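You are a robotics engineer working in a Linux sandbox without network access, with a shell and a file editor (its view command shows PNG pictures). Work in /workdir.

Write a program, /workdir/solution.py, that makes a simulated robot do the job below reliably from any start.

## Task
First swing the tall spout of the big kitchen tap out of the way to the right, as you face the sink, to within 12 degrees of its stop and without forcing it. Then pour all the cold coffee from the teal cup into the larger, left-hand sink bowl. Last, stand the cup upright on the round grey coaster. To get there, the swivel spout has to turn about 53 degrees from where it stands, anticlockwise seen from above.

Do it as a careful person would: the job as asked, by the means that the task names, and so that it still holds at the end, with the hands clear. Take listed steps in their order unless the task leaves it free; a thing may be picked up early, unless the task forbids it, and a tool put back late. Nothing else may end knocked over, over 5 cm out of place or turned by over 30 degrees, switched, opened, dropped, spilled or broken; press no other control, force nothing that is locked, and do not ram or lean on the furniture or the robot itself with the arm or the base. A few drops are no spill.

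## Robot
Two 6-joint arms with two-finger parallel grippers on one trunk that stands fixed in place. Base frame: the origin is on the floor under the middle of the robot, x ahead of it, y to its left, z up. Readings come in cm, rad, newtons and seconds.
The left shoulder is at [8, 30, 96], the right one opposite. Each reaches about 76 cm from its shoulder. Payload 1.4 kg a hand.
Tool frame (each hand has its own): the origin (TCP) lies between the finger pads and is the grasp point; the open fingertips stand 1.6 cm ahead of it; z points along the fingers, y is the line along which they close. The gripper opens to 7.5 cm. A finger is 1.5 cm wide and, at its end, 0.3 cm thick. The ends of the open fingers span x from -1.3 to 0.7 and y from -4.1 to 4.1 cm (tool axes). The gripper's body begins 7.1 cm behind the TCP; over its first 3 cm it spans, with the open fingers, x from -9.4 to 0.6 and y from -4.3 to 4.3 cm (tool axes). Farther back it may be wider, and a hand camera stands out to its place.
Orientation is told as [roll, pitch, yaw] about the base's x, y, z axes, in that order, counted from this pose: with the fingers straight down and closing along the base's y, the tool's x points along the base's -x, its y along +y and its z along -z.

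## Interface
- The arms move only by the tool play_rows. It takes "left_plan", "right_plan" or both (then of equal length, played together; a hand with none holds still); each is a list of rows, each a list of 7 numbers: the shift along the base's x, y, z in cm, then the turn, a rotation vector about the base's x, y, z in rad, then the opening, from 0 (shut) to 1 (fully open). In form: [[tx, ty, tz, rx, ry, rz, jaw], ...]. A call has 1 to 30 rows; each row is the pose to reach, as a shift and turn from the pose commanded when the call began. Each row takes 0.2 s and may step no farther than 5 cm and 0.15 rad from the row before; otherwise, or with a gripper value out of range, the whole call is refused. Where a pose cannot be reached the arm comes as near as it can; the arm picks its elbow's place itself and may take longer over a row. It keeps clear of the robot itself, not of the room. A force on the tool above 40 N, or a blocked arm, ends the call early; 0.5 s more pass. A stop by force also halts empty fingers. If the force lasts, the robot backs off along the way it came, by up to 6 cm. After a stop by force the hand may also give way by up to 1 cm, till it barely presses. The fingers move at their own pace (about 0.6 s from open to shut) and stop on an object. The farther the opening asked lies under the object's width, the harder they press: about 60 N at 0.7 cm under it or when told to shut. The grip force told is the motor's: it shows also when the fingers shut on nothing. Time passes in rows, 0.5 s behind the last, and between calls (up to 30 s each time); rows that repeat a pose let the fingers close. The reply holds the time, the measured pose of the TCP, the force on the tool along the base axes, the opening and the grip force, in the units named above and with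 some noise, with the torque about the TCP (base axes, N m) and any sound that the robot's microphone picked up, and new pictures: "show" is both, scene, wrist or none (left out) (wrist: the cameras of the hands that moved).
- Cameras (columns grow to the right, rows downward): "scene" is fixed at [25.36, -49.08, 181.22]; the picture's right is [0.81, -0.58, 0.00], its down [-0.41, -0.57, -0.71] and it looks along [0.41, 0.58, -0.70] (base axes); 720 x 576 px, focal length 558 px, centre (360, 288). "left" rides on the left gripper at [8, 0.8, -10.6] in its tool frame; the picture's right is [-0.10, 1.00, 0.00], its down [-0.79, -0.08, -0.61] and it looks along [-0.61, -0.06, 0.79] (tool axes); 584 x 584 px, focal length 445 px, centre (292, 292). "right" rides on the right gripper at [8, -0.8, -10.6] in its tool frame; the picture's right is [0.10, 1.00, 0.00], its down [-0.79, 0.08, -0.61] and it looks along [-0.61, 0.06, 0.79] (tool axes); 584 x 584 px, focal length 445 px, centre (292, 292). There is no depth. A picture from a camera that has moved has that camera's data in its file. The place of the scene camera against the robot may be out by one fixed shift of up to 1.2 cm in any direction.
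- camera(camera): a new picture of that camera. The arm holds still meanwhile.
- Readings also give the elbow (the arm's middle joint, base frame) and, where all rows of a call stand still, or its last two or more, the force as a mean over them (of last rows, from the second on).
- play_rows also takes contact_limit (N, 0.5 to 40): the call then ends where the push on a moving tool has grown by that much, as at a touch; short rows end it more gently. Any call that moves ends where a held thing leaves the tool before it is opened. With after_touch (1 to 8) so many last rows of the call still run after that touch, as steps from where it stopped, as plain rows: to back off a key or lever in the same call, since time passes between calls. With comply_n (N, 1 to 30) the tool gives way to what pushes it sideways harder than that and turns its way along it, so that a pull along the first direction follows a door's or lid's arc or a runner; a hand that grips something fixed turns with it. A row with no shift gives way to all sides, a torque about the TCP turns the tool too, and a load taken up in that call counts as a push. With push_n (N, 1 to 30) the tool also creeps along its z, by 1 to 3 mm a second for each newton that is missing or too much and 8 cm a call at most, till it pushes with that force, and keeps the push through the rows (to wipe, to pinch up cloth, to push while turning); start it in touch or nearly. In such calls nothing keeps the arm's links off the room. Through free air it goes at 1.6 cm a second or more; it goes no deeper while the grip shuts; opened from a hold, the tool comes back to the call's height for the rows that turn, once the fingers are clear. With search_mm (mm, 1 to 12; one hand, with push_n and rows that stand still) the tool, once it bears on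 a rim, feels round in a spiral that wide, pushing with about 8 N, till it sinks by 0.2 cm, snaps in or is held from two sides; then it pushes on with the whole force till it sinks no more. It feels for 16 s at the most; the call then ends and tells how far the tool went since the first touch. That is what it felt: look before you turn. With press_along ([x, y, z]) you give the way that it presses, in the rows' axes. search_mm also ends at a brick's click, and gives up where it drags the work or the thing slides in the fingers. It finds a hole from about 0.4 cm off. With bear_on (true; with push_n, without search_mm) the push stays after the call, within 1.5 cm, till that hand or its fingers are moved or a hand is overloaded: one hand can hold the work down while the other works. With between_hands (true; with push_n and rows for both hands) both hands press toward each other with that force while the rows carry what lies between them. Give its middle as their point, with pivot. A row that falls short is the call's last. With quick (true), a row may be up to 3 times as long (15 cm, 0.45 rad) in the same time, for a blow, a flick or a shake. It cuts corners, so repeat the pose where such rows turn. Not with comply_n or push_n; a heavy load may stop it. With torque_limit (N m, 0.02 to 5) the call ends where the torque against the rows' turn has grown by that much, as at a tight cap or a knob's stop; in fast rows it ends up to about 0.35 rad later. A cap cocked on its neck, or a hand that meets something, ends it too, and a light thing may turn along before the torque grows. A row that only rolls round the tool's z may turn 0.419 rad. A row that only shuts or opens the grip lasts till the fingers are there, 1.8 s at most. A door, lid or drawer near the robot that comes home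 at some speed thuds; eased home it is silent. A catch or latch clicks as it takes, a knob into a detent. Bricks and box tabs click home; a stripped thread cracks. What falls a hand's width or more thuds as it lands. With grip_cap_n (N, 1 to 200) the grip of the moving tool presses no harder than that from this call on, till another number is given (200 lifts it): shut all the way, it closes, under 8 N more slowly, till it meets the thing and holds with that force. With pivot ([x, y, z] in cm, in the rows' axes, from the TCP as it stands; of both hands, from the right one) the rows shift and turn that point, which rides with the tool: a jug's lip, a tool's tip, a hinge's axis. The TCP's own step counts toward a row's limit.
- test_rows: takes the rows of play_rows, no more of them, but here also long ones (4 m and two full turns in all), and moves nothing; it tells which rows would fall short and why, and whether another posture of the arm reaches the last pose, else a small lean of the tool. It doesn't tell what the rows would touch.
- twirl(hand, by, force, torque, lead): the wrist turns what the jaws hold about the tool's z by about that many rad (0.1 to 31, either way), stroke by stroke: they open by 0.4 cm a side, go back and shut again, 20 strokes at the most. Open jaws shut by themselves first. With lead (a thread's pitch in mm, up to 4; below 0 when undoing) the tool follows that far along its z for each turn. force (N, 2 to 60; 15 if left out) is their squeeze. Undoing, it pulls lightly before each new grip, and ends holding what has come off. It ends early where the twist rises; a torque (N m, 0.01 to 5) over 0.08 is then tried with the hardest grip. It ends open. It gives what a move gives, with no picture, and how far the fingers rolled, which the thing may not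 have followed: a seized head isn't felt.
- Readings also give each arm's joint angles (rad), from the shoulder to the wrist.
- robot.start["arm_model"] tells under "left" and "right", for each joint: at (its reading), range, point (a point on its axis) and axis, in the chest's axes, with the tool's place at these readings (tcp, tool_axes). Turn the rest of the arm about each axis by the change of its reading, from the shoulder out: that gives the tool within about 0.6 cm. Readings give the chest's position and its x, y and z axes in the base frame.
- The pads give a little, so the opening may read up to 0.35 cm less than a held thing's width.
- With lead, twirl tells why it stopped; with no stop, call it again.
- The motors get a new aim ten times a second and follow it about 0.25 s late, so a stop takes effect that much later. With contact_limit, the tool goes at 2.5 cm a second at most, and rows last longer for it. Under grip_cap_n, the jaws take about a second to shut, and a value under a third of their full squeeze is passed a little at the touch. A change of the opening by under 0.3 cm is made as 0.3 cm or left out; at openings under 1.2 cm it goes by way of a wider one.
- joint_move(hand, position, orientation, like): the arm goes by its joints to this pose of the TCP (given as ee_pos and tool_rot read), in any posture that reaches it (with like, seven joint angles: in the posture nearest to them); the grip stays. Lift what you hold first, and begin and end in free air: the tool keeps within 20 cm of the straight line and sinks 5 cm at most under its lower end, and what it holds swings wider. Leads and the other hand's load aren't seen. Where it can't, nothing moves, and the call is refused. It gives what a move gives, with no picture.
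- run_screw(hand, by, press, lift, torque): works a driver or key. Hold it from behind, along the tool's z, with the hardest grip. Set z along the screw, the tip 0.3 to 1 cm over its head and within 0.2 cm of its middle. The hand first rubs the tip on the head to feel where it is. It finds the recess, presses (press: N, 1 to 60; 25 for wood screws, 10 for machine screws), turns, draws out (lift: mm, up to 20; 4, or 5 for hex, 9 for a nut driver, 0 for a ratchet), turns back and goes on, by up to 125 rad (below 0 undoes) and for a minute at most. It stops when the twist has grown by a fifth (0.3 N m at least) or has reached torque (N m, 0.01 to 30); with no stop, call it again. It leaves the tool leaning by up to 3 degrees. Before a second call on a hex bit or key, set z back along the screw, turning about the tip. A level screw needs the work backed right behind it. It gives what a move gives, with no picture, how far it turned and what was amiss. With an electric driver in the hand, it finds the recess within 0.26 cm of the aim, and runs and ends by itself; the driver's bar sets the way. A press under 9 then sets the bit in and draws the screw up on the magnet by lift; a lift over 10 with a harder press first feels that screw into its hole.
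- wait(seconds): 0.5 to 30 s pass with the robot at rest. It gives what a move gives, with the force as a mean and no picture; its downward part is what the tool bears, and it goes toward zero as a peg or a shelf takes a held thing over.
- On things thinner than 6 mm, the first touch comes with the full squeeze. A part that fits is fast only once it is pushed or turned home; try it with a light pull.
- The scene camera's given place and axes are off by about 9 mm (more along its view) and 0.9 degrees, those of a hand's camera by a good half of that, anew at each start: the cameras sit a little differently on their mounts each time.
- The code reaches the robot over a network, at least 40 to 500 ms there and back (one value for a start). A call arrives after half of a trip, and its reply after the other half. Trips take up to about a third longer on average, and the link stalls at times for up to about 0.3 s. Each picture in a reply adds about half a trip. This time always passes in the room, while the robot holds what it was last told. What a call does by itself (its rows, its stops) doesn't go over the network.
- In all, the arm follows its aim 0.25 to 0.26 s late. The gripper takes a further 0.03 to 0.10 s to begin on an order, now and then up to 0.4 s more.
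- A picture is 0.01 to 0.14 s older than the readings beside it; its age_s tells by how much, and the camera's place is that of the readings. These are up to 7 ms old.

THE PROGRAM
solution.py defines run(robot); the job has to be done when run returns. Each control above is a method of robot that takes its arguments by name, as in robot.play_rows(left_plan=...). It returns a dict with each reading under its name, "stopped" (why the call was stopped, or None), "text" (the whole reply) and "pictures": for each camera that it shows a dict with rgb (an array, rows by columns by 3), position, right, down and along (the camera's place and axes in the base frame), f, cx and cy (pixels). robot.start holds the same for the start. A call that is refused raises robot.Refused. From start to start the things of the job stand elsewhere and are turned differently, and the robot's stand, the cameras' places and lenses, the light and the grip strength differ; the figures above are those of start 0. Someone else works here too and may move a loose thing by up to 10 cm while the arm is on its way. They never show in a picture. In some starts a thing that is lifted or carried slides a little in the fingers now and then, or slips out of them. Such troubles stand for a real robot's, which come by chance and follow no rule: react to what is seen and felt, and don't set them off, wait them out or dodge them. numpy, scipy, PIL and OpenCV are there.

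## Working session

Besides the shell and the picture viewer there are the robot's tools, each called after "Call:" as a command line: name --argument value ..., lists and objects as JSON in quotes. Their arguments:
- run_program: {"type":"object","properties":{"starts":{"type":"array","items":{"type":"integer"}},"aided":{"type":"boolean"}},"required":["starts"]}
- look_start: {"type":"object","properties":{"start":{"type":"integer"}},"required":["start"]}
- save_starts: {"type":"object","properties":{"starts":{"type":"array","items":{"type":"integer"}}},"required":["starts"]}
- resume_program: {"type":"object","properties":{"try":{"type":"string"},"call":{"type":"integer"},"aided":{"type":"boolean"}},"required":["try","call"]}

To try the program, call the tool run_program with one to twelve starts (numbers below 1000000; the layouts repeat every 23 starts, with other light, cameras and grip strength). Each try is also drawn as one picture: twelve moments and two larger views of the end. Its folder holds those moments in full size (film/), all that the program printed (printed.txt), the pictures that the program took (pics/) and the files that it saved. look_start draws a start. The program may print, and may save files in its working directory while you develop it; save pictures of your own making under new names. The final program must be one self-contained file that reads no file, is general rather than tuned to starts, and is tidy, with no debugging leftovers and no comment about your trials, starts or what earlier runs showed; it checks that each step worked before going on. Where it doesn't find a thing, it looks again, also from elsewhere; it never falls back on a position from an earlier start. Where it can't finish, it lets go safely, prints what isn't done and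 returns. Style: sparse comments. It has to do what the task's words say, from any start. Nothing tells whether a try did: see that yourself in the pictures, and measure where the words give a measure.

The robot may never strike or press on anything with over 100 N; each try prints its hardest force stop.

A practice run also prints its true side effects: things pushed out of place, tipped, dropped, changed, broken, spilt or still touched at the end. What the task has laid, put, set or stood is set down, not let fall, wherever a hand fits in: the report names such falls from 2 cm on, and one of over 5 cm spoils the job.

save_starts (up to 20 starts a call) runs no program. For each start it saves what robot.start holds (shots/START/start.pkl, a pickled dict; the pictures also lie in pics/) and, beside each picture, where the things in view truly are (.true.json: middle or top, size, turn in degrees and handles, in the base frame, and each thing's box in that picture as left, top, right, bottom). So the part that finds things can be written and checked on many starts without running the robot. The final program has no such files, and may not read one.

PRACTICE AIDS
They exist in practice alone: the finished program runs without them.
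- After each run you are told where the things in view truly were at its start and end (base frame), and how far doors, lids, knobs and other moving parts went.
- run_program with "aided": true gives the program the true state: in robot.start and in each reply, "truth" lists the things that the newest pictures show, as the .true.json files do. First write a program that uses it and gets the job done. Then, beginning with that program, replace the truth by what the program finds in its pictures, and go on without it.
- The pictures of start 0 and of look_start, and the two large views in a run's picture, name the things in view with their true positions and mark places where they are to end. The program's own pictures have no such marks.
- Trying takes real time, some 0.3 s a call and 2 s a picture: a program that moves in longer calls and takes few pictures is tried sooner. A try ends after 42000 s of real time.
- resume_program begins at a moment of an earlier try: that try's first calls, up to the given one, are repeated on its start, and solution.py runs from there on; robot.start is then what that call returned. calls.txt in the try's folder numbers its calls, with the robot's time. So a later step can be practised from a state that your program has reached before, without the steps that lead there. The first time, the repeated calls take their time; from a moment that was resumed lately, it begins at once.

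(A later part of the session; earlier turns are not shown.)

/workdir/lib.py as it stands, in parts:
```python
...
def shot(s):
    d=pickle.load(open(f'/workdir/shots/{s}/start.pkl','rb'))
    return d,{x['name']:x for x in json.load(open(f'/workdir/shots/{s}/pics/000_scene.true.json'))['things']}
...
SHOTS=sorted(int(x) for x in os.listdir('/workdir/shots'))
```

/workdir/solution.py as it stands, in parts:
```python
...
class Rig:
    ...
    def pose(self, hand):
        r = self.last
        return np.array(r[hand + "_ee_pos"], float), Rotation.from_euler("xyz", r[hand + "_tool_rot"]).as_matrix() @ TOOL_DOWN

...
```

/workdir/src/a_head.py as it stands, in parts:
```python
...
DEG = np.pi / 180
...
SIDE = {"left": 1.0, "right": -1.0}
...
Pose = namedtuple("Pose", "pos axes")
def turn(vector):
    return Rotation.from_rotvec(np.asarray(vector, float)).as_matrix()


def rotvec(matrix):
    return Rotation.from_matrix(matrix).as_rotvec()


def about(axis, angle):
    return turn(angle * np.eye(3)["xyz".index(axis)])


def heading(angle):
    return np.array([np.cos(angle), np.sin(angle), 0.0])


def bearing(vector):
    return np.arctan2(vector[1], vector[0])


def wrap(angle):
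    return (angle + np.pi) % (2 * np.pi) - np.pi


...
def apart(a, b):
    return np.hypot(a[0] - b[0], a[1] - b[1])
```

```bash
cd /workdir && cat > t4.py <<'E'
from lib import *
for s in SHOTS:
    if s>22: break
    d,T=shot(s);root=np.array([6,30,0])
    c=T['teal coffee cup'];ax=np.array(c['centre'])-1.8*heading(c['yaw']*DEG)
    co=np.array(T['slate coaster']['centre']);piv=np.array(T['swivel spout']['pivot'])
    print(s,'piv',piv[:2],'cup',ax[:2],'r %.0f az %.0f h %.0f'%(apart(ax,root),bearing(ax-root)/DEG,wrap(c['yaw']*DEG-bearing(ax-root))/DEG),'rel',(ax-piv)[:2],'coaster',co[:2],'r %.0f az %.0f'%(apart(co,root),bearing(co-root)/DEG),'rel',(co-piv)[:2],'sep %.0f'%apart(co,ax))
E
python t4.py; cat runs/004_start0/printed.txt | cut -c1-220 | tail -50
```

```text
0 piv [ 97.5 -15.3] cup [61.47 27.64] r 56 az -2 h -103 rel [-36.03  42.94] coaster [47.3 25.2] r 42 az -7 rel [-50.2  40.5] sep 14
1 piv [ 87.5 -15.3] cup [52.32 29.59] r 46 az -1 h -109 rel [-35.18  44.89] coaster [40.  20.4] r 35 az -16 rel [-47.5  35.7] sep 15
2 piv [ 87.5 -20.3] cup [52.19 18.89] r 48 az -14 h -82 rel [-35.31  39.19] coaster [39.8 15.4] r 37 az -23 rel [-47.7  35.7] sep 13
3 piv [ 97.5 -15.3] cup [60.31 19.78] r 55 az -11 h 75 rel [-37.19  35.08] coaster [47.7 34.3] r 42 az 6 rel [-49.8  49.6] sep 19
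4 piv [87.5  9.7] cup [49.07 52.9 ] r 49 az 28 h -44 rel [-38.43  43.2 ] coaster [35.6 52. ] r 37 az 37 rel [-51.9  42.3] sep 13
5 piv [ 92.5 -15.3] cup [57.64 21.49] r 52 az -9 h -76 rel [-34.86  36.79] coaster [41.5 29.8] r 36 az -0 rel [-51.   45.1] sep 18
6 piv [ 92.5 -15.3] cup [57.02 25.29] r 51 az -5 h -92 rel [-35.48  40.59] coaster [38.5 28.2] r 33 az -3 rel [-54.   43.5] sep 19
7 piv [ 97.5 -20.3] cup [61.84 16.4 ] r 57 az -14 h 102 rel [-35.66  36.7 ] coaster [48.9 28.3] r 43 az -2 rel [-48.6  48.6] sep 18
8 piv [ 92.5 -15.3] cup [53.52 23.88] r 48 az -7 h -2 rel [-38.98  39.18] coaster [46.4 35.3] r 41 az 7 rel [-46.1  50.6] sep 13
9 piv [ 97.5 -20.3] cup [61.29 15.04] r 57 az -15 h -170 rel [-36.21  35.34] coaster [49.7 28.9] r 44 az -1 rel [-47.8  49.2] sep 18
11 piv [87.5  9.7] cup [48.38 44.9 ] r 45 az 19 h 44 rel [-39.12  35.2 ] coaster [33.4 58.8] r 40 az 46 rel [-54.1  49.1] sep 20
12 piv [ 92.5 -15.3] cup [58.19 23.04] r 53 az -8 h -177 rel [-34.31  38.34] coaster [45.4 36.3] r 40 az 9 rel [-47.1  51.6] sep 18
13 piv [ 97.5 -10.3] cup [59.48 24.21] r 54 az -6 h 89 rel [-38.02  34.51] coaster [44.  39.9] r 39 az 15 rel [-53.5  50.2] sep 22
14 piv [ 92.5 -15.3] cup [56.33 27.06] r 50 az -3 h 78 rel [-36.17  42.36] coaster [38.1 23.7] r 33 az -11 rel [-54.4  39. ] sep 19
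15 piv [ 97.5 -10.3] cup [59.9  32.24] r 54 az 2 h -50 rel [-37.6   42.54] coaster [46.6 35. ] r 41 az 7 rel [-50.9  45.3] sep 14
16 piv [ 97.5 -15.3] cup [62.36 28.8 ] r 56 az -1 h -149 rel [-35.14  44.1 ] coaster [46.5 29.6] r 41 az -1 rel [-51.   44.9] sep 16
17 piv [ 92.5 -15.3] cup [50.45 19.72] r 46 az -13 h 95 rel [-42.05  35.02] coaster [51.1 34.8] r 45 az 6 rel [-41.4  50.1] sep 15
18 piv [ 92.5 -20.3] cup [56.56 24.4 ] r 51 az -6 h -151 rel [-35.94  44.7 ] coaster [41.5 16.4] r 38 az -21 rel [-51.   36.7] sep 17
19 piv [ 92.5 -15.3] cup [57.8  26.75] r 52 az -4 h -99 rel [-34.7   42.05] coaster [38.1 20.6] r 33 az -16 rel [-54.4  35.9] sep 21
20 piv [ 92.5 -15.3] cup [54.85 26.89] r 49 az -4 h -130 rel [-37.65  42.19] coaster [39.4 29.2] r 33 az -1 rel [-53.1  44.5] sep 16
21 piv [87.5  9.7] cup [48.56 48.83] r 47 az 24 h -48 rel [-38.94  39.13] coaster [33.1 59.7] r 40 az 48 rel [-54.4  50. ] sep 19
22 piv [ 92.5 -15.3] cup [56.01 28.7 ] r 50 az -1 h -86 rel [-36.49  44.  ] coaster [41.3 21.3] r 36 az -14 rel [-51.2  36.6] sep 16
park left t 2.1 pos [ 28.1  30.1 106.1] err [0.11 0.12 0.06] [ 0.1 -0.1  0.2] F [1.0, -0.9, -0.2] w 7.5 0.1 None
park right t 2.1 pos [ 28.  -30.  105.8] err [-0.01  0.   -0.19] [-0.1  0.3 -0. ] F [0.5, -1.8, -2.7] w 7.5 0.1 None
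sp right t 5.5 pos [ 53.9 -16.3 109.8] err [-0.31 -0.16 -0.16] [ 0.   0.4 -0.4] F [-4.3, -1.4, -2.8] w 7.5 0.0 None
sp right t 8.5 pos [ 72.9 -10.7 110.3] err [-0.46 -0.12  0.33] [ 0.1 -0.  -0.2] F [-4.9, -1.7, 0.0] w 7.5 0.2 None
sp right t 10.7 pos [ 73.  -10.8 110.2] err [-0.39 -0.2   0.25] [ 0.1 -0.1 -0.3] F [-6.4, -2.5, -0.7] w 4.4 0.0 None
sp right t 12.7 pos [ 72.8 -13.4 109.1] err [-0.19  1.62 -0.94] [-0.2  0.9  2.5] F [5.1, 3.6, -1.0] w 4.42 0.9 None
-32.8
sp right t 14.8 pos [ 73.3 -18.2 109.1] err [-0.04  1.29 -0.87] [-0.   0.8  2.8] F [0.7, 0.2, -1.0] w 4.42 0.4 None
-20.7
sp right t 16.9 pos [ 74.1 -22.5 109.7] err [-0.35  1.28 -0.3 ] [-0.   0.7  1.9] F [-4.8, 1.0, -1.0] w 4.42 0.2 None
-10.2
sp right t 18.9 pos [ 76.  -26.6 110.4] err [-0.35  1.17  0.4 ] [-0.  -0.2  1.7] F [-6.4, 1.6, -0.2] w 4.42 0.7 None
0.1
sp right t 20.9 pos [ 78.7 -30.2 110.6] err [-0.29  1.21  0.65] [ 0.2 -0.5  1.6] F [-7.8, 1.9, -1.1] w 4.42 0.5 None
9.3
sp right t 24.7 pos [ 57.1 -31.  109. ] err [ 0.11  0.03 -1.05] [0.1 0.8 0.2] F [1.7, 0.3, -0.5] w 7.5 0.0 None
park right t 28.1 pos [ 28.1 -30.2 106.1] err [ 0.12 -0.16  0.11] [ 0.1 -0.4  0.1] F [0.7, 0.5, 1.7] w 7.5 0.1 None
cup left t 31.2 pos [ 55.7  30.7 105.5] err [-0.21 -0.04  0.14] [ 0.2  0.1 -0.2] F [-5.3, -0.2, -2.1] w 4.0 0.0 None
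cup left t 33.0 pos [ 60.6  30.8 102.9] err [-0.33 -0.08  0.  ] [ 0.2  0.3 -0.2] F [-5.4, 0.0, -1.3] w 4.0 0.0 None
cup left t 35.0 pos [62.  30.8 99.1] err [ 0.07 -0.07  0.72] [ 0.2 -0.6 -0.2] F [0.3, -0.5, 1.8] w 4.0 0.2 None
grip left t 37.6 pos [62.  30.6 99.2] err [ 0.08 -0.21  0.78] [-0.1 -0.7 -0.4] F [-1.4, 0.5, 3.0] w 0.98 59.8 None
{'name': 'teal coffee cup', 'centre': [61.3, 25.8, 95.8], 'size': [11.0, 7.4, 8.5], 'yaw': -102.0, 'tilt': 0, 'foot_top_z': [91.5, 100.1], 'handles': [[60.4, 21.1, 95.9]]}
lift left t 39.5 pos [60.8 30.8 99.5] err [-1.1  -0.07 -1.91] [ 0.   4.  -0.4] F [-6.6, -0.2, -5.1] w 0.98 59.7 None
{'name': 'teal coffee cup', 'centre': [59.9, 25.9, 96.0], 'size': [11.0, 7.4, 8.5], 'yaw': -101.0, 'tilt': 4, 'foot_top_z': [91.4, 100.5], 'handles': [[59.0, 21.2, 96.2]]}
carry left t 44.6 pos [57.4  8.4 98.3] err [-1.1   0.81 -2.14] [2.4 3.8 0.5] F [-5.7, 2.9, -5.0] w 0.96 60.3 None
pour left t 47.5 pos [62.4  5.5 99.4] err [-1.24  0.88 -3.02] [2.3 5.2 0.7] F [-5.0, 3.1, -4.0] w 0.96 59.5 None
{'name': 'teal coffee cup', 'centre': [59.8, 3.3, 94.3], 'size': [11.0, 7.4, 8.5], 'yaw': -141.0, 'tilt': 19, 'foot_top_z': [88.4, 100.2], 'handles': [[56.2, 0.4, 92.9]]} ["left joints allow a turn about the tool's z of:
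pour left t 50.5 pos [ 66.3   1.7 100.5] err [-1.02  0.66 -4.16] [2.7 6.7 0.5] F [-5.2, 2.7, -4.4] w 0.96 60.5 None
{'name': 'teal coffee cup', 'centre': [64.7, 1.2, 94.3], 'size': [11.0, 7.4, 8.5], 'yaw': -157.0, 'tilt': 39, 'foot_top_z': [87.3, 101.3], 'handles': [[61.2, -0.3, 91.5]]} ["left joints allow a turn about the tool's z of
pour left t 53.5 pos [ 65.8  -0.4 100.5] err [-0.39  0.36 -5.94] [3.3 8.2 0.4] F [5.1, -2.1, -4.6] w 0.96 59.8 None
{'name': 'teal coffee cup', 'centre': [66.0, 0.5, 93.9], 'size': [11.0, 7.4, 8.5], 'yaw': 179.0, 'tilt': 60, 'foot_top_z': [86.5, 101.4], 'handles': [[63.3, 0.5, 89.9]]} ["left joints allow a turn about the tool's z of: 
pour left t 56.5 pos [ 64.2  -2.4 102. ] err [ 0.2   0.07 -5.24] [2.8 7.4 0.1] F [4.4, -2.5, -3.6] w 0.94 60.0 None
{'name': 'teal coffee cup', 'centre': [66.6, -0.6, 96.2], 'size': [11.0, 7.4, 8.5], 'yaw': 126.0, 'tilt': 84, 'foot_top_z': [89.4, 102.9], 'handles': [[65.6, 0.5, 91.6]]} ["left joints allow a turn about the tool's z of:
pour left t 59.4 pos [ 61.9  -4.  104.1] err [ 0.42  0.11 -2.78] [1.7 5.3 0.1] F [0.1, 0.6, 0.1] w 0.94 60.1 None
{'name': 'teal coffee cup', 'centre': [66.2, -1.5, 100.1], 'size': [11.0, 7.4, 8.5], 'yaw': 65.0, 'tilt': 109, 'foot_top_z': [92.6, 107.6], 'handles': [[67.0, 0.6, 95.8]]} ["left joints allow a turn about the tool's z of
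back left t 69.1 pos [64.1  3.9 99.8] err [-0.51  0.09 -3.26] [ 2.1  3.7 -0.3] F [11.9, -5.9, 0.1] w 0.94 60.1 None
back left t 72.4 pos [57.9  7.7 98. ] err [-0.56  0.08 -2.45] [ 2.3  3.2 -0.7] F [6.2, -2.2, -1.6] w 0.94 59.8 None
{'name': 'teal coffee cup', 'centre': [55.2, 3.7, 94.2], 'size': [11.0, 7.4, 8.5], 'yaw': -126.0, 'tilt': 4, 'foot_top_z': [89.5, 98.8], 'handles': [[52.4, -0.2, 94.3]]}
carry left t 76.3 pos [ 47.3  28.5 100. ] err [-0.62  0.12 -1.5 ] [0.6 3.3 0.2] F [4.4, -0.5, -0.5] w 0.91 60.2 None
{'name': 'teal coffee cup', 'centre': [46.4, 23.7, 96.4], 'size': [11.0, 7.4, 8.5], 'yaw': -104.0, 'tilt': 2, 'foot_top_z': [92.0, 100.9], 'handles': [[45.2, 19.0, 96.6]]}
down left t 78.6 pos [47.7 28.4 99.9] err [-0.3   0.06 -0.14] [ 0.1  1.3 -0.2] F [3.9, 0.0, 3.5] w 0.91 59.9 None
{'name': 'teal coffee cup', 'centre': [46.8, 23.6, 96.4], 'size': [11.0, 7.4, 8.5], 'yaw': -104.0, 'tilt': 1, 'foot_top_z': [92.0, 100.7], 'handles': [[45.6, 19.0, 96.5]]}
down left t 80.2 pos [47.8 28.4 99.8] err [-0.18  0.    0.35] [-0.1  0.4 -0.2] F [2.2, 0.3, 4.9] w 0.91 59.7 None
{'name': 'teal coffee cup', 'centre': [46.9, 23.6, 96.4], 'size': [11.0, 7.4, 8.5], 'yaw': -104.0, 'tilt': 2, 'foot_top_z': [92.0, 100.8], 'handles': [[45.8, 18.9, 96.5]]}
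down left t 81.9 pos [47.9 28.3 99.9] err [-0.06 -0.07  0.89] [-0.2 -0.6 -0.3] F [2.1, 0.0, 5.4] w 0.91 60.7 None
{'name': 'teal coffee cup', 'centre': [47.1, 23.5, 96.5], 'size': [11.0, 7.4, 8.5], 'yaw': -104.0, 'tilt': 2, 'foot_top_z': [92.0, 100.9], 'handles': [[46.0, 18.9, 96.6]]}
down left t 83.5 pos [48.2 28.3 99.9] err [ 0.21 -0.06  1.41] [-0.4 -1.7 -0.4] F [0.6, 0.3, 7.0] w 0.91 59.8 None
{'name': 'teal coffee cup', 'centre': [47.5, 23.4, 96.5], 'size': [11.0, 7.4, 8.5], 'yaw': -104.0, 'tilt': 4, 'foot_top_z': [92.0, 101.1], 'handles': [[46.3, 18.8, 96.7]]}
open left t 86.7 pos [ 47.   28.4 103.3] err [ 0.   -0.06 -0.72] [ 0.   0.6 -0. ] F [0.7, 0.5, -2.4] w 3.5 0.1 None
away left t 88.4 pos [ 44.2  28.5 107.4] err [ 0.22 -0.09 -0.62] [ 0.   0.4 -0. ] F [1.6, 0.0, -2.2] w 3.5 0.1 None
```

```bash
cd /workdir && cat > src/b_arm.py <<'E'


# ---------------------------------------------------------------- arms

TOOL_DOWN = np.diag([-1.0, 1.0, -1.0])
FULL_OPENING = 7.5
UPPER_ARM, FOREARM, FOREARM_BEND, WRIST_LINK = 26.4, 25.22, 0.2403, 7.38
WRIST_IN_TOOL = np.array([-4.35, 0.0, -16.66])
JOINT_LOW = np.array([-2.583, -1.536, 0.035, -1.536, -1.536, -2.059])
JOINT_HIGH = np.array([2.583, 2.059, 3.054, 1.536, 1.536, 2.059])
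STIFFNESS = np.array([80.0, 80.0, 80.0, 10.0, 10.0, 10.0]) * 100
STICTION = np.array([0.15, 0.7, 0.7, 0.45, 0.25, 0.15]) * DEG


class Stopped(Exception):
    """The robot ended a move early."""


def tool(yaw, lean, roll=0.0):
    """Tool axes: facing yaw, leaning forward from straight down, rolled about the fingers."""
    return about("z", yaw) @ about("y", -lean) @ TOOL_DOWN @ about("z", roll)


def chain(a, b):
    return Pose(a.pos + a.axes @ b.pos, a.axes @ b.axes)


def between(a, b, t):
    return Pose(a.pos + t * (b.pos - a.pos), turn(t * rotvec(b.axes @ a.axes.T)) @ a.axes)


def rows_needed(a, b, step, swing):
    return max(np.linalg.norm(b.pos - a.pos) / step, np.linalg.norm(rotvec(b.axes @ a.axes.T)) / swing)


class Arm:
    """Moves one arm, allowing for the sag and friction of its soft joints."""

    def __init__(self, robot, hand):
        self.robot, self.hand = robot, hand
        self.root = np.array([6.0, 30.0 * SIDE[hand], 96.0])
        self.load, self.load_at = 0.0, np.zeros(3)
        self.mount = np.zeros(3)
        self.read(robot.start)
        self.jaw = self.width
        self.restart()

    def read(self, reply):
        axes = Rotation.from_euler("xyz", reply[self.hand + "_tool_rot"]).as_matrix() @ TOOL_DOWN
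        self.pose = Pose(np.array(reply[self.hand + "_ee_pos"], float), axes)
        self.width = reply[self.hand + "_gripper_width"]

    def restart(self):
        self.aim, self.angles = self.pose, self.joints(self.pose)[0]
        self.trim, self.drag = np.zeros(6), np.zeros(6)
        self.sent = self.command(self.pose)

    def azimuth(self, point):
        return bearing(point - self.root)

    def forward(self, q):
        """Joints: azimuth, shoulder, elbow, wrist pitch, wrist yaw, roll."""
        slopes = np.array([q[1], q[1] + q[2] - FOREARM_BEND, q[1] + q[2] + q[3]])
        links = np.array([UPPER_ARM, FOREARM, WRIST_LINK])
        wrist = np.array([2.0 + links @ np.sin(slopes), 0.0, links @ np.cos(slopes)])
        swing = about("z", q[0])
        axes = swing @ about("y", slopes[2] - np.pi) @ about("x", q[4]) @ TOOL_DOWN @ about("z", q[5])
        return Pose(self.root + swing @ wrist - axes @ WRIST_IN_TOOL, axes)

    def joints(self, pose):
        """Elbow-up joints for a pose, and the room left to the nearest limit."""
        wrist = pose.pos + pose.axes @ WRIST_IN_TOOL - self.root
        local = about("z", -bearing(wrist)) @ pose.axes
        yaw = np.arcsin(np.clip(local[1, 2], -1, 1))
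        pitch = np.pi + wrap(np.arctan2(local[0, 2], local[2, 2]) - np.pi)
        rest = (about("y", pitch - np.pi) @ about("x", yaw) @ TOOL_DOWN).T @ local
        out = np.hypot(wrist[0], wrist[1]) - 2.0 - WRIST_LINK * np.sin(pitch)
        rise = wrist[2] - WRIST_LINK * np.cos(pitch)
        span = np.hypot(out, rise)
        bend = np.arccos(np.clip((span ** 2 - UPPER_ARM ** 2 - FOREARM ** 2) / (2 * UPPER_ARM * FOREARM), -1, 1))
        shoulder = np.arctan2(out, rise) - np.arctan2(FOREARM * np.sin(bend), UPPER_ARM + FOREARM * np.cos(bend))
        elbow = bend + FOREARM_BEND
        q = np.array([bearing(wrist), shoulder, elbow, pitch - shoulder - elbow, yaw, bearing(rest[:, 0])])
        return q, min((q - JOINT_LOW).min(), (JOINT_HIGH - q).min(), (UPPER_ARM + FOREARM - span) / 8)

    def reaches(self, *poses):
        return all(self.joints(pose)[1] > 0.1 for pose in poses)

    def sag(self, q):
        """Turn of each joint that holds the load up."""
        nudged = [self.forward(q + 1e-3 * e) for e in np.vstack([np.zeros(6), np.eye(6)])] if self.load else []
        heights = np.array([(pose.pos + pose.axes @ self.load_at)[2] for pose in nudged] or [0.0] * 7)
        return self.load * (heights[1:] - heights[0]) / 1e-3 / STIFFNESS

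    def command(self, pose):
        q = self.joints(pose)[0]
        self.drag = np.clip(self.drag + (q - self.angles) / (0.5 * DEG), -1, 1)
        self.angles = q
        return self.forward(q + self.sag(q) + self.drag * STICTION + self.trim)

    def play(self, poses, load=None, **options):
        """Passes through the poses, a row each; the expected load changes evenly on the way."""
        path = [self.sent]
        for pose, self.load in zip(poses, np.linspace(self.load, self.load if load is None else load, len(poses) + 1)[1:]):
            start, goal = path[-1], self.command(pose)
            n = int(rows_needed(start, goal, 4.8, 0.14)) + 1
            path += [between(start, goal, (k + 1) / n) for k in range(n)]
        path.append(path[-1])
        self.aim = poses[-1]
        for part in np.array_split(np.arange(1, len(path)), (len(path) + 28) // 30):
            rows = [np.r_[path[k].pos - self.sent.pos, rotvec(path[k].axes @ self.sent.axes.T),
                          min(1.0, self.jaw / FULL_OPENING)].tolist() for k in part]
            reply = self.robot.play_rows(**{self.hand + "_plan": rows}, **options)
            self.sent = path[part[-1]]
            self.read(reply)
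            if reply["stopped"]:
                self.restart()
                raise Stopped(reply["stopped"])

    def move(self, goal, step=3.0, swing=0.1, **options):
        """A straight move that starts and ends softly."""
        n = int(1.5 * rows_needed(self.aim, goal, step, swing)) + 2
        self.play([between(self.aim, goal, (1 - np.cos(np.pi * (k + 1) / n)) / 2) for k in range(n)], **options)

    def settle(self, tolerance=0.25):
        """Trims the command till the tool is read where it is meant to be."""
        for _ in range(3):
            if rows_needed(self.pose, self.aim, tolerance, 4 * tolerance * DEG) < 1:
                break
            self.trim = np.clip(self.trim + 0.8 * (self.angles - self.joints(self.pose)[0]), -5 * DEG, 5 * DEG)
            self.play([self.aim])

    def grip(self, opening):
        self.jaw = opening
        self.play([self.aim] * 4)
E
cat > old/e3.py <<'E'
def run(robot):
    a=Arm(robot,'left');b=Arm(robot,'right')
    def go(a,p,lean,yaw=None,tag=''):
        p=np.array(p,float);g=Pose(p,tool(a.azimuth(p) if yaw is None else yaw,lean*DEG))
        try: a.move(g)
        except Stopped as e: print('STOP',e)
        print(tag,a.hand,p,lean,'room %.2f'%a.joints(g)[1],'err',(a.pose.pos-g.pos).round(2),(rotvec(a.pose.axes@g.axes.T)/DEG).round(1))
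    go(b,[30,-30,102],10);go(b,[28,-30,106],20);go(b,[50,-20,110],65);go(b,[65,-20,110],75);go(b,[40,-30,106],50);go(b,[30,-30,102],50)
    for r in (27,24,21,18,15):
        for lean in (50,35,20):
            g=Pose(np.array([6.+r,-30,103]),tool(0,lean*DEG))
            rows=[np.r_[g.pos-b.sent.pos,rotvec(g.axes@b.sent.axes.T),1].tolist()]
            print(r,lean,'room %.2f'%b.joints(g)[1],robot.test_rows(right_plan=rows)['text'][:300])
    go(b,[40,-30,106],50)
    r=robot.play_rows(right_plan=[[-2.*k,0,0,0,0,0,1] for k in range(1,14)]);print(r['text']);b.read(r);print(b.pose.pos)
    r=robot.play_rows(right_plan=[[2.*k,0,0,0,0,0,1] for k in range(1,14)]);print(r['stopped']);b.read(r);print(b.pose.pos)
    b.restart();go(b,[45,-30,98],0)
    r=robot.play_rows(right_plan=[[0,0,-1.*k,0,0,0,1] for k in range(1,14)],contact_limit=8);print(r['text']);b.read(r);print(b.pose.pos)
    r=robot.play_rows(right_plan=[[0,0,1.*k,0,0,0,1] for k in range(1,6)]);print(r['stopped']);b.read(r);print(b.pose.pos)
E
cat src/a_head.py src/b_arm.py old/e3.py > solution.py
```

```text
(no output)
```

Call:
run_program --starts '[0]' --aided true

```text
start 0: the program ran to its end; ended at 35 s after 27 calls; force stops 0; side effects: none; picture: runs/005_start0/film.png
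truly, at the start (base frame, cm): swivel spout middle [89.0, -13.7, 113.7], turned to -35.0 degrees (shut -49.0, open 21.0); teal coffee cup middle [61.0, 25.9, 95.8], turned -105.0 degrees; sink middle [69.3, -6.6, 77.5], turned -90.0 degrees; slate coaster middle [47.3, 25.2, 91.8], turned 102.0 degrees; blue sponge middle [65.0, -28.7, 88.9]; cutlery drawer middle [64.6, 42.3, 77.7], slid to 0.0 (shut 0.0, open 44.5)
truly, at the end (base frame, cm): swivel spout middle [89.0, -13.7, 113.7], turned to -35.0 degrees (shut -49.0, open 21.0); teal coffee cup middle [61.0, 25.9, 95.8], turned -105.0 degrees; sink middle [69.3, -6.6, 77.5], turned -90.0 degrees; slate coaster middle [47.3, 25.2, 91.8], turned 102.0 degrees; blue sponge middle [65.0, -28.7, 88.9]; cutlery drawer middle [64.6, 42.3, 77.7], slid to 0.0 (shut 0.0, open 44.5)
truly, parts that move: swivel spout turns from -49 (shut) to 21 (open) degrees: -35 at the start, -35 to -35 on the way, -35 at the end; cutlery drawer slides from 0 (shut) to 445 (open) mm: 0 at the start, 0 to 0 on the way, 0 at the end; tap lever turns from 0 (shut) to 48 (open) degrees: 0 at the start, 0 to 0 on the way, 0 at the end; hand soap pump slides from 0 (shut) to 12 (open) mm: -0 at the start, -0 to -0 on the way, -0 at the end; counter soap pump slides from 0 (shut) to 13 (open) mm: -0 at the start, -0 to -0 on the way, -0 at the end
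is in reach
27 35 room 0.63 every row is in reach
27 20 room 0.36 every row is in reach
24 50 room 0.75 every row is in reach
24 35 room 0.57 every row is in reach
24 20 room 0.33 every row is in reach
21 50 room 0.66 every row is in reach
21 35 room 0.51 every row is in reach
21 20 room 0.30 every row is in reach
18 50 room 0.54 every row is in reach
18 35 room 0.43 every row is in reach
18 20 room 0.25 every row is in reach
15 50 room 0.43 every row is in reach
15 35 room 0.34 every row is in reach
15 20 room 0.18 every row is in reach
 right [ 40. -30. 106.] 50 room 0.93 err [ 0.02 -0.05 -0.22] [-0.1  0.5  0.2]
time: 25.8
left_ee_pos: [30.62, 30.23, 88.46]
left_tool_rot: [0.005, -0.003, 0.0]
left_contact_force: [-0.1, -0.6, 0.4]
left_torque: [0.02, 0.02, 0.01]
left_gripper_width: 7.5
left_grip_force: 0.1
left_joint angles: [-0.005, 0.138, 0.0, 2.065, 0.935, 1.576, -0.005]
left_elbow: [11.61, 29.99, 122.2]
right_ee_pos: [14.61, -29.89, 105.99]
right_tool_rot: [0.002, -0.873, 0.005]
right_contact_force: [2.0, -2.1, -1.9]
right_torque: [-0.03, -0.08, -0.01]
right_gripper_width: 7.5
right_grip_force: 0.1
right_joint angles: [-0.009, -1.216, 0.0, 2.135, 1.353, 1.559, -0.009]
right_elbow: [-16.82, -29.8, 105.11]
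right joints allow a turn about the tool's z of: [0.0, 0.0]
chest position: [0.01, 0.01, 95.98]
chest axes: [[1.0, 0.0, 0.0], [0.0, 1.0, 0.0001], [0.0, -0.0001, 1.0]]
[ 14.61 -29.89 105.99]
None
[ 39.98 -30.1  105.82]
 right [ 45. -30.  98.] 0 room -0.02 err [ 0.16 -0.05  0.2 ] [-0.3 -1.2  0.2]
time: 34.1
left_ee_pos: [30.62, 30.23, 88.46]
left_tool_rot: [0.005, -0.003, 0.0]
left_contact_force: [0.3, 0.0, -0.2]
left_torque: [-0.03, 0.01, 0.05]
left_gripper_width: 7.5
left_grip_force: 0.0
left_joint angles: [-0.005, 0.138, 0.0, 2.065, 0.935, 1.576, -0.005]
left_elbow: [11.61, 29.99, 122.2]
right_ee_pos: [45.2, -30.07, 97.97]
right_tool_rot: [-0.003, -0.023, 0.002]
right_contact_force: [2.3, -0.7, 0.9]
right_torque: [0.01, 0.01, -0.01]
right_gripper_width: 7.5
right_grip_force: 0.0
right_joint angles: [0.0, 0.67, 0.0, 0.923, 1.524, 1.574, -0.002]
right_elbow: [24.39, -30.0, 116.69]
right joints allow a turn about the tool's z of: [2.094, -2.094]
chest position: [0.01, 0.01, 95.98]
chest axes: [[1.0, 0.0, 0.0], [0.0, 1.0, 0.0], [0.0, 0.0, 1.0]]
stopped in row 1 (right hand): the force on the tool changed by as much as was asked; the commanded pose now lies on the row's line, as far along as the tool got
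[ 45.2  -30.07  97.97]
None
[ 45.16 -30.07  97.99]
```

```bash
cd /workdir && head -30 runs/005_start0/printed.txt; cat runs/005_start0/calls.txt | tail -6 | cut -c1-300
```

```text
 right [ 30. -30. 102.] 10 room 0.21 err [-0.16  0.06  0.38] [ 0.  -0.3  0.1]
 right [ 28. -30. 106.] 20 room 0.20 err [-0.21  0.02  0.19] [-0.1 -0.1 -0. ]
 right [ 50. -20. 110.] 65 room 1.24 err [-0.03 -0.01 -0.66] [-0.2  1.  -0. ]
 right [ 65. -20. 110.] 75 room 1.04 err [-0.16  0.11 -0.11] [-0.2  0.1  0. ]
 right [ 40. -30. 106.] 50 room 0.93 err [-0.2   0.15 -0.11] [ 0.2 -0.1 -0.1]
 right [ 30. -30. 102.] 50 room 0.71 err [-0.17  0.03  0.08] [ 0.1 -0.4  0. ]
27 50 room 0.79 every row is in reach
27 35 room 0.63 every row is in reach
27 20 room 0.36 every row is in reach
24 50 room 0.75 every row is in reach
24 35 room 0.57 every row is in reach
24 20 room 0.33 every row is in reach
21 50 room 0.66 every row is in reach
21 35 room 0.51 every row is in reach
21 20 room 0.30 every row is in reach
18 50 room 0.54 every row is in reach
18 35 room 0.43 every row is in reach
18 20 room 0.25 every row is in reach
15 50 room 0.43 every row is in reach
15 35 room 0.34 every row is in reach
15 20 room 0.18 every row is in reach
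 right [ 40. -30. 106.] 50 room 0.93 err [ 0.02 -0.05 -0.22] [-0.1  0.5  0.2]
time: 25.8
left_ee_pos: [30.62, 30.23, 88.46]
left_tool_rot: [0.005, -0.003, 0.0]
left_contact_force: [-0.1, -0.6, 0.4]
left_torque: [0.02, 0.02, 0.01]
left_gripper_width: 7.5
left_grip_force: 0.1
left_joint angles: [-0.005, 0.138, 0.0, 2.065, 0.935, 1.576, -0.005]
22 22.4 s play_rows
23 25.8 s play_rows
24 29.1 s play_rows
25 32.9 s play_rows
26 34.1 s play_rows
27 35.0 s play_rows
```

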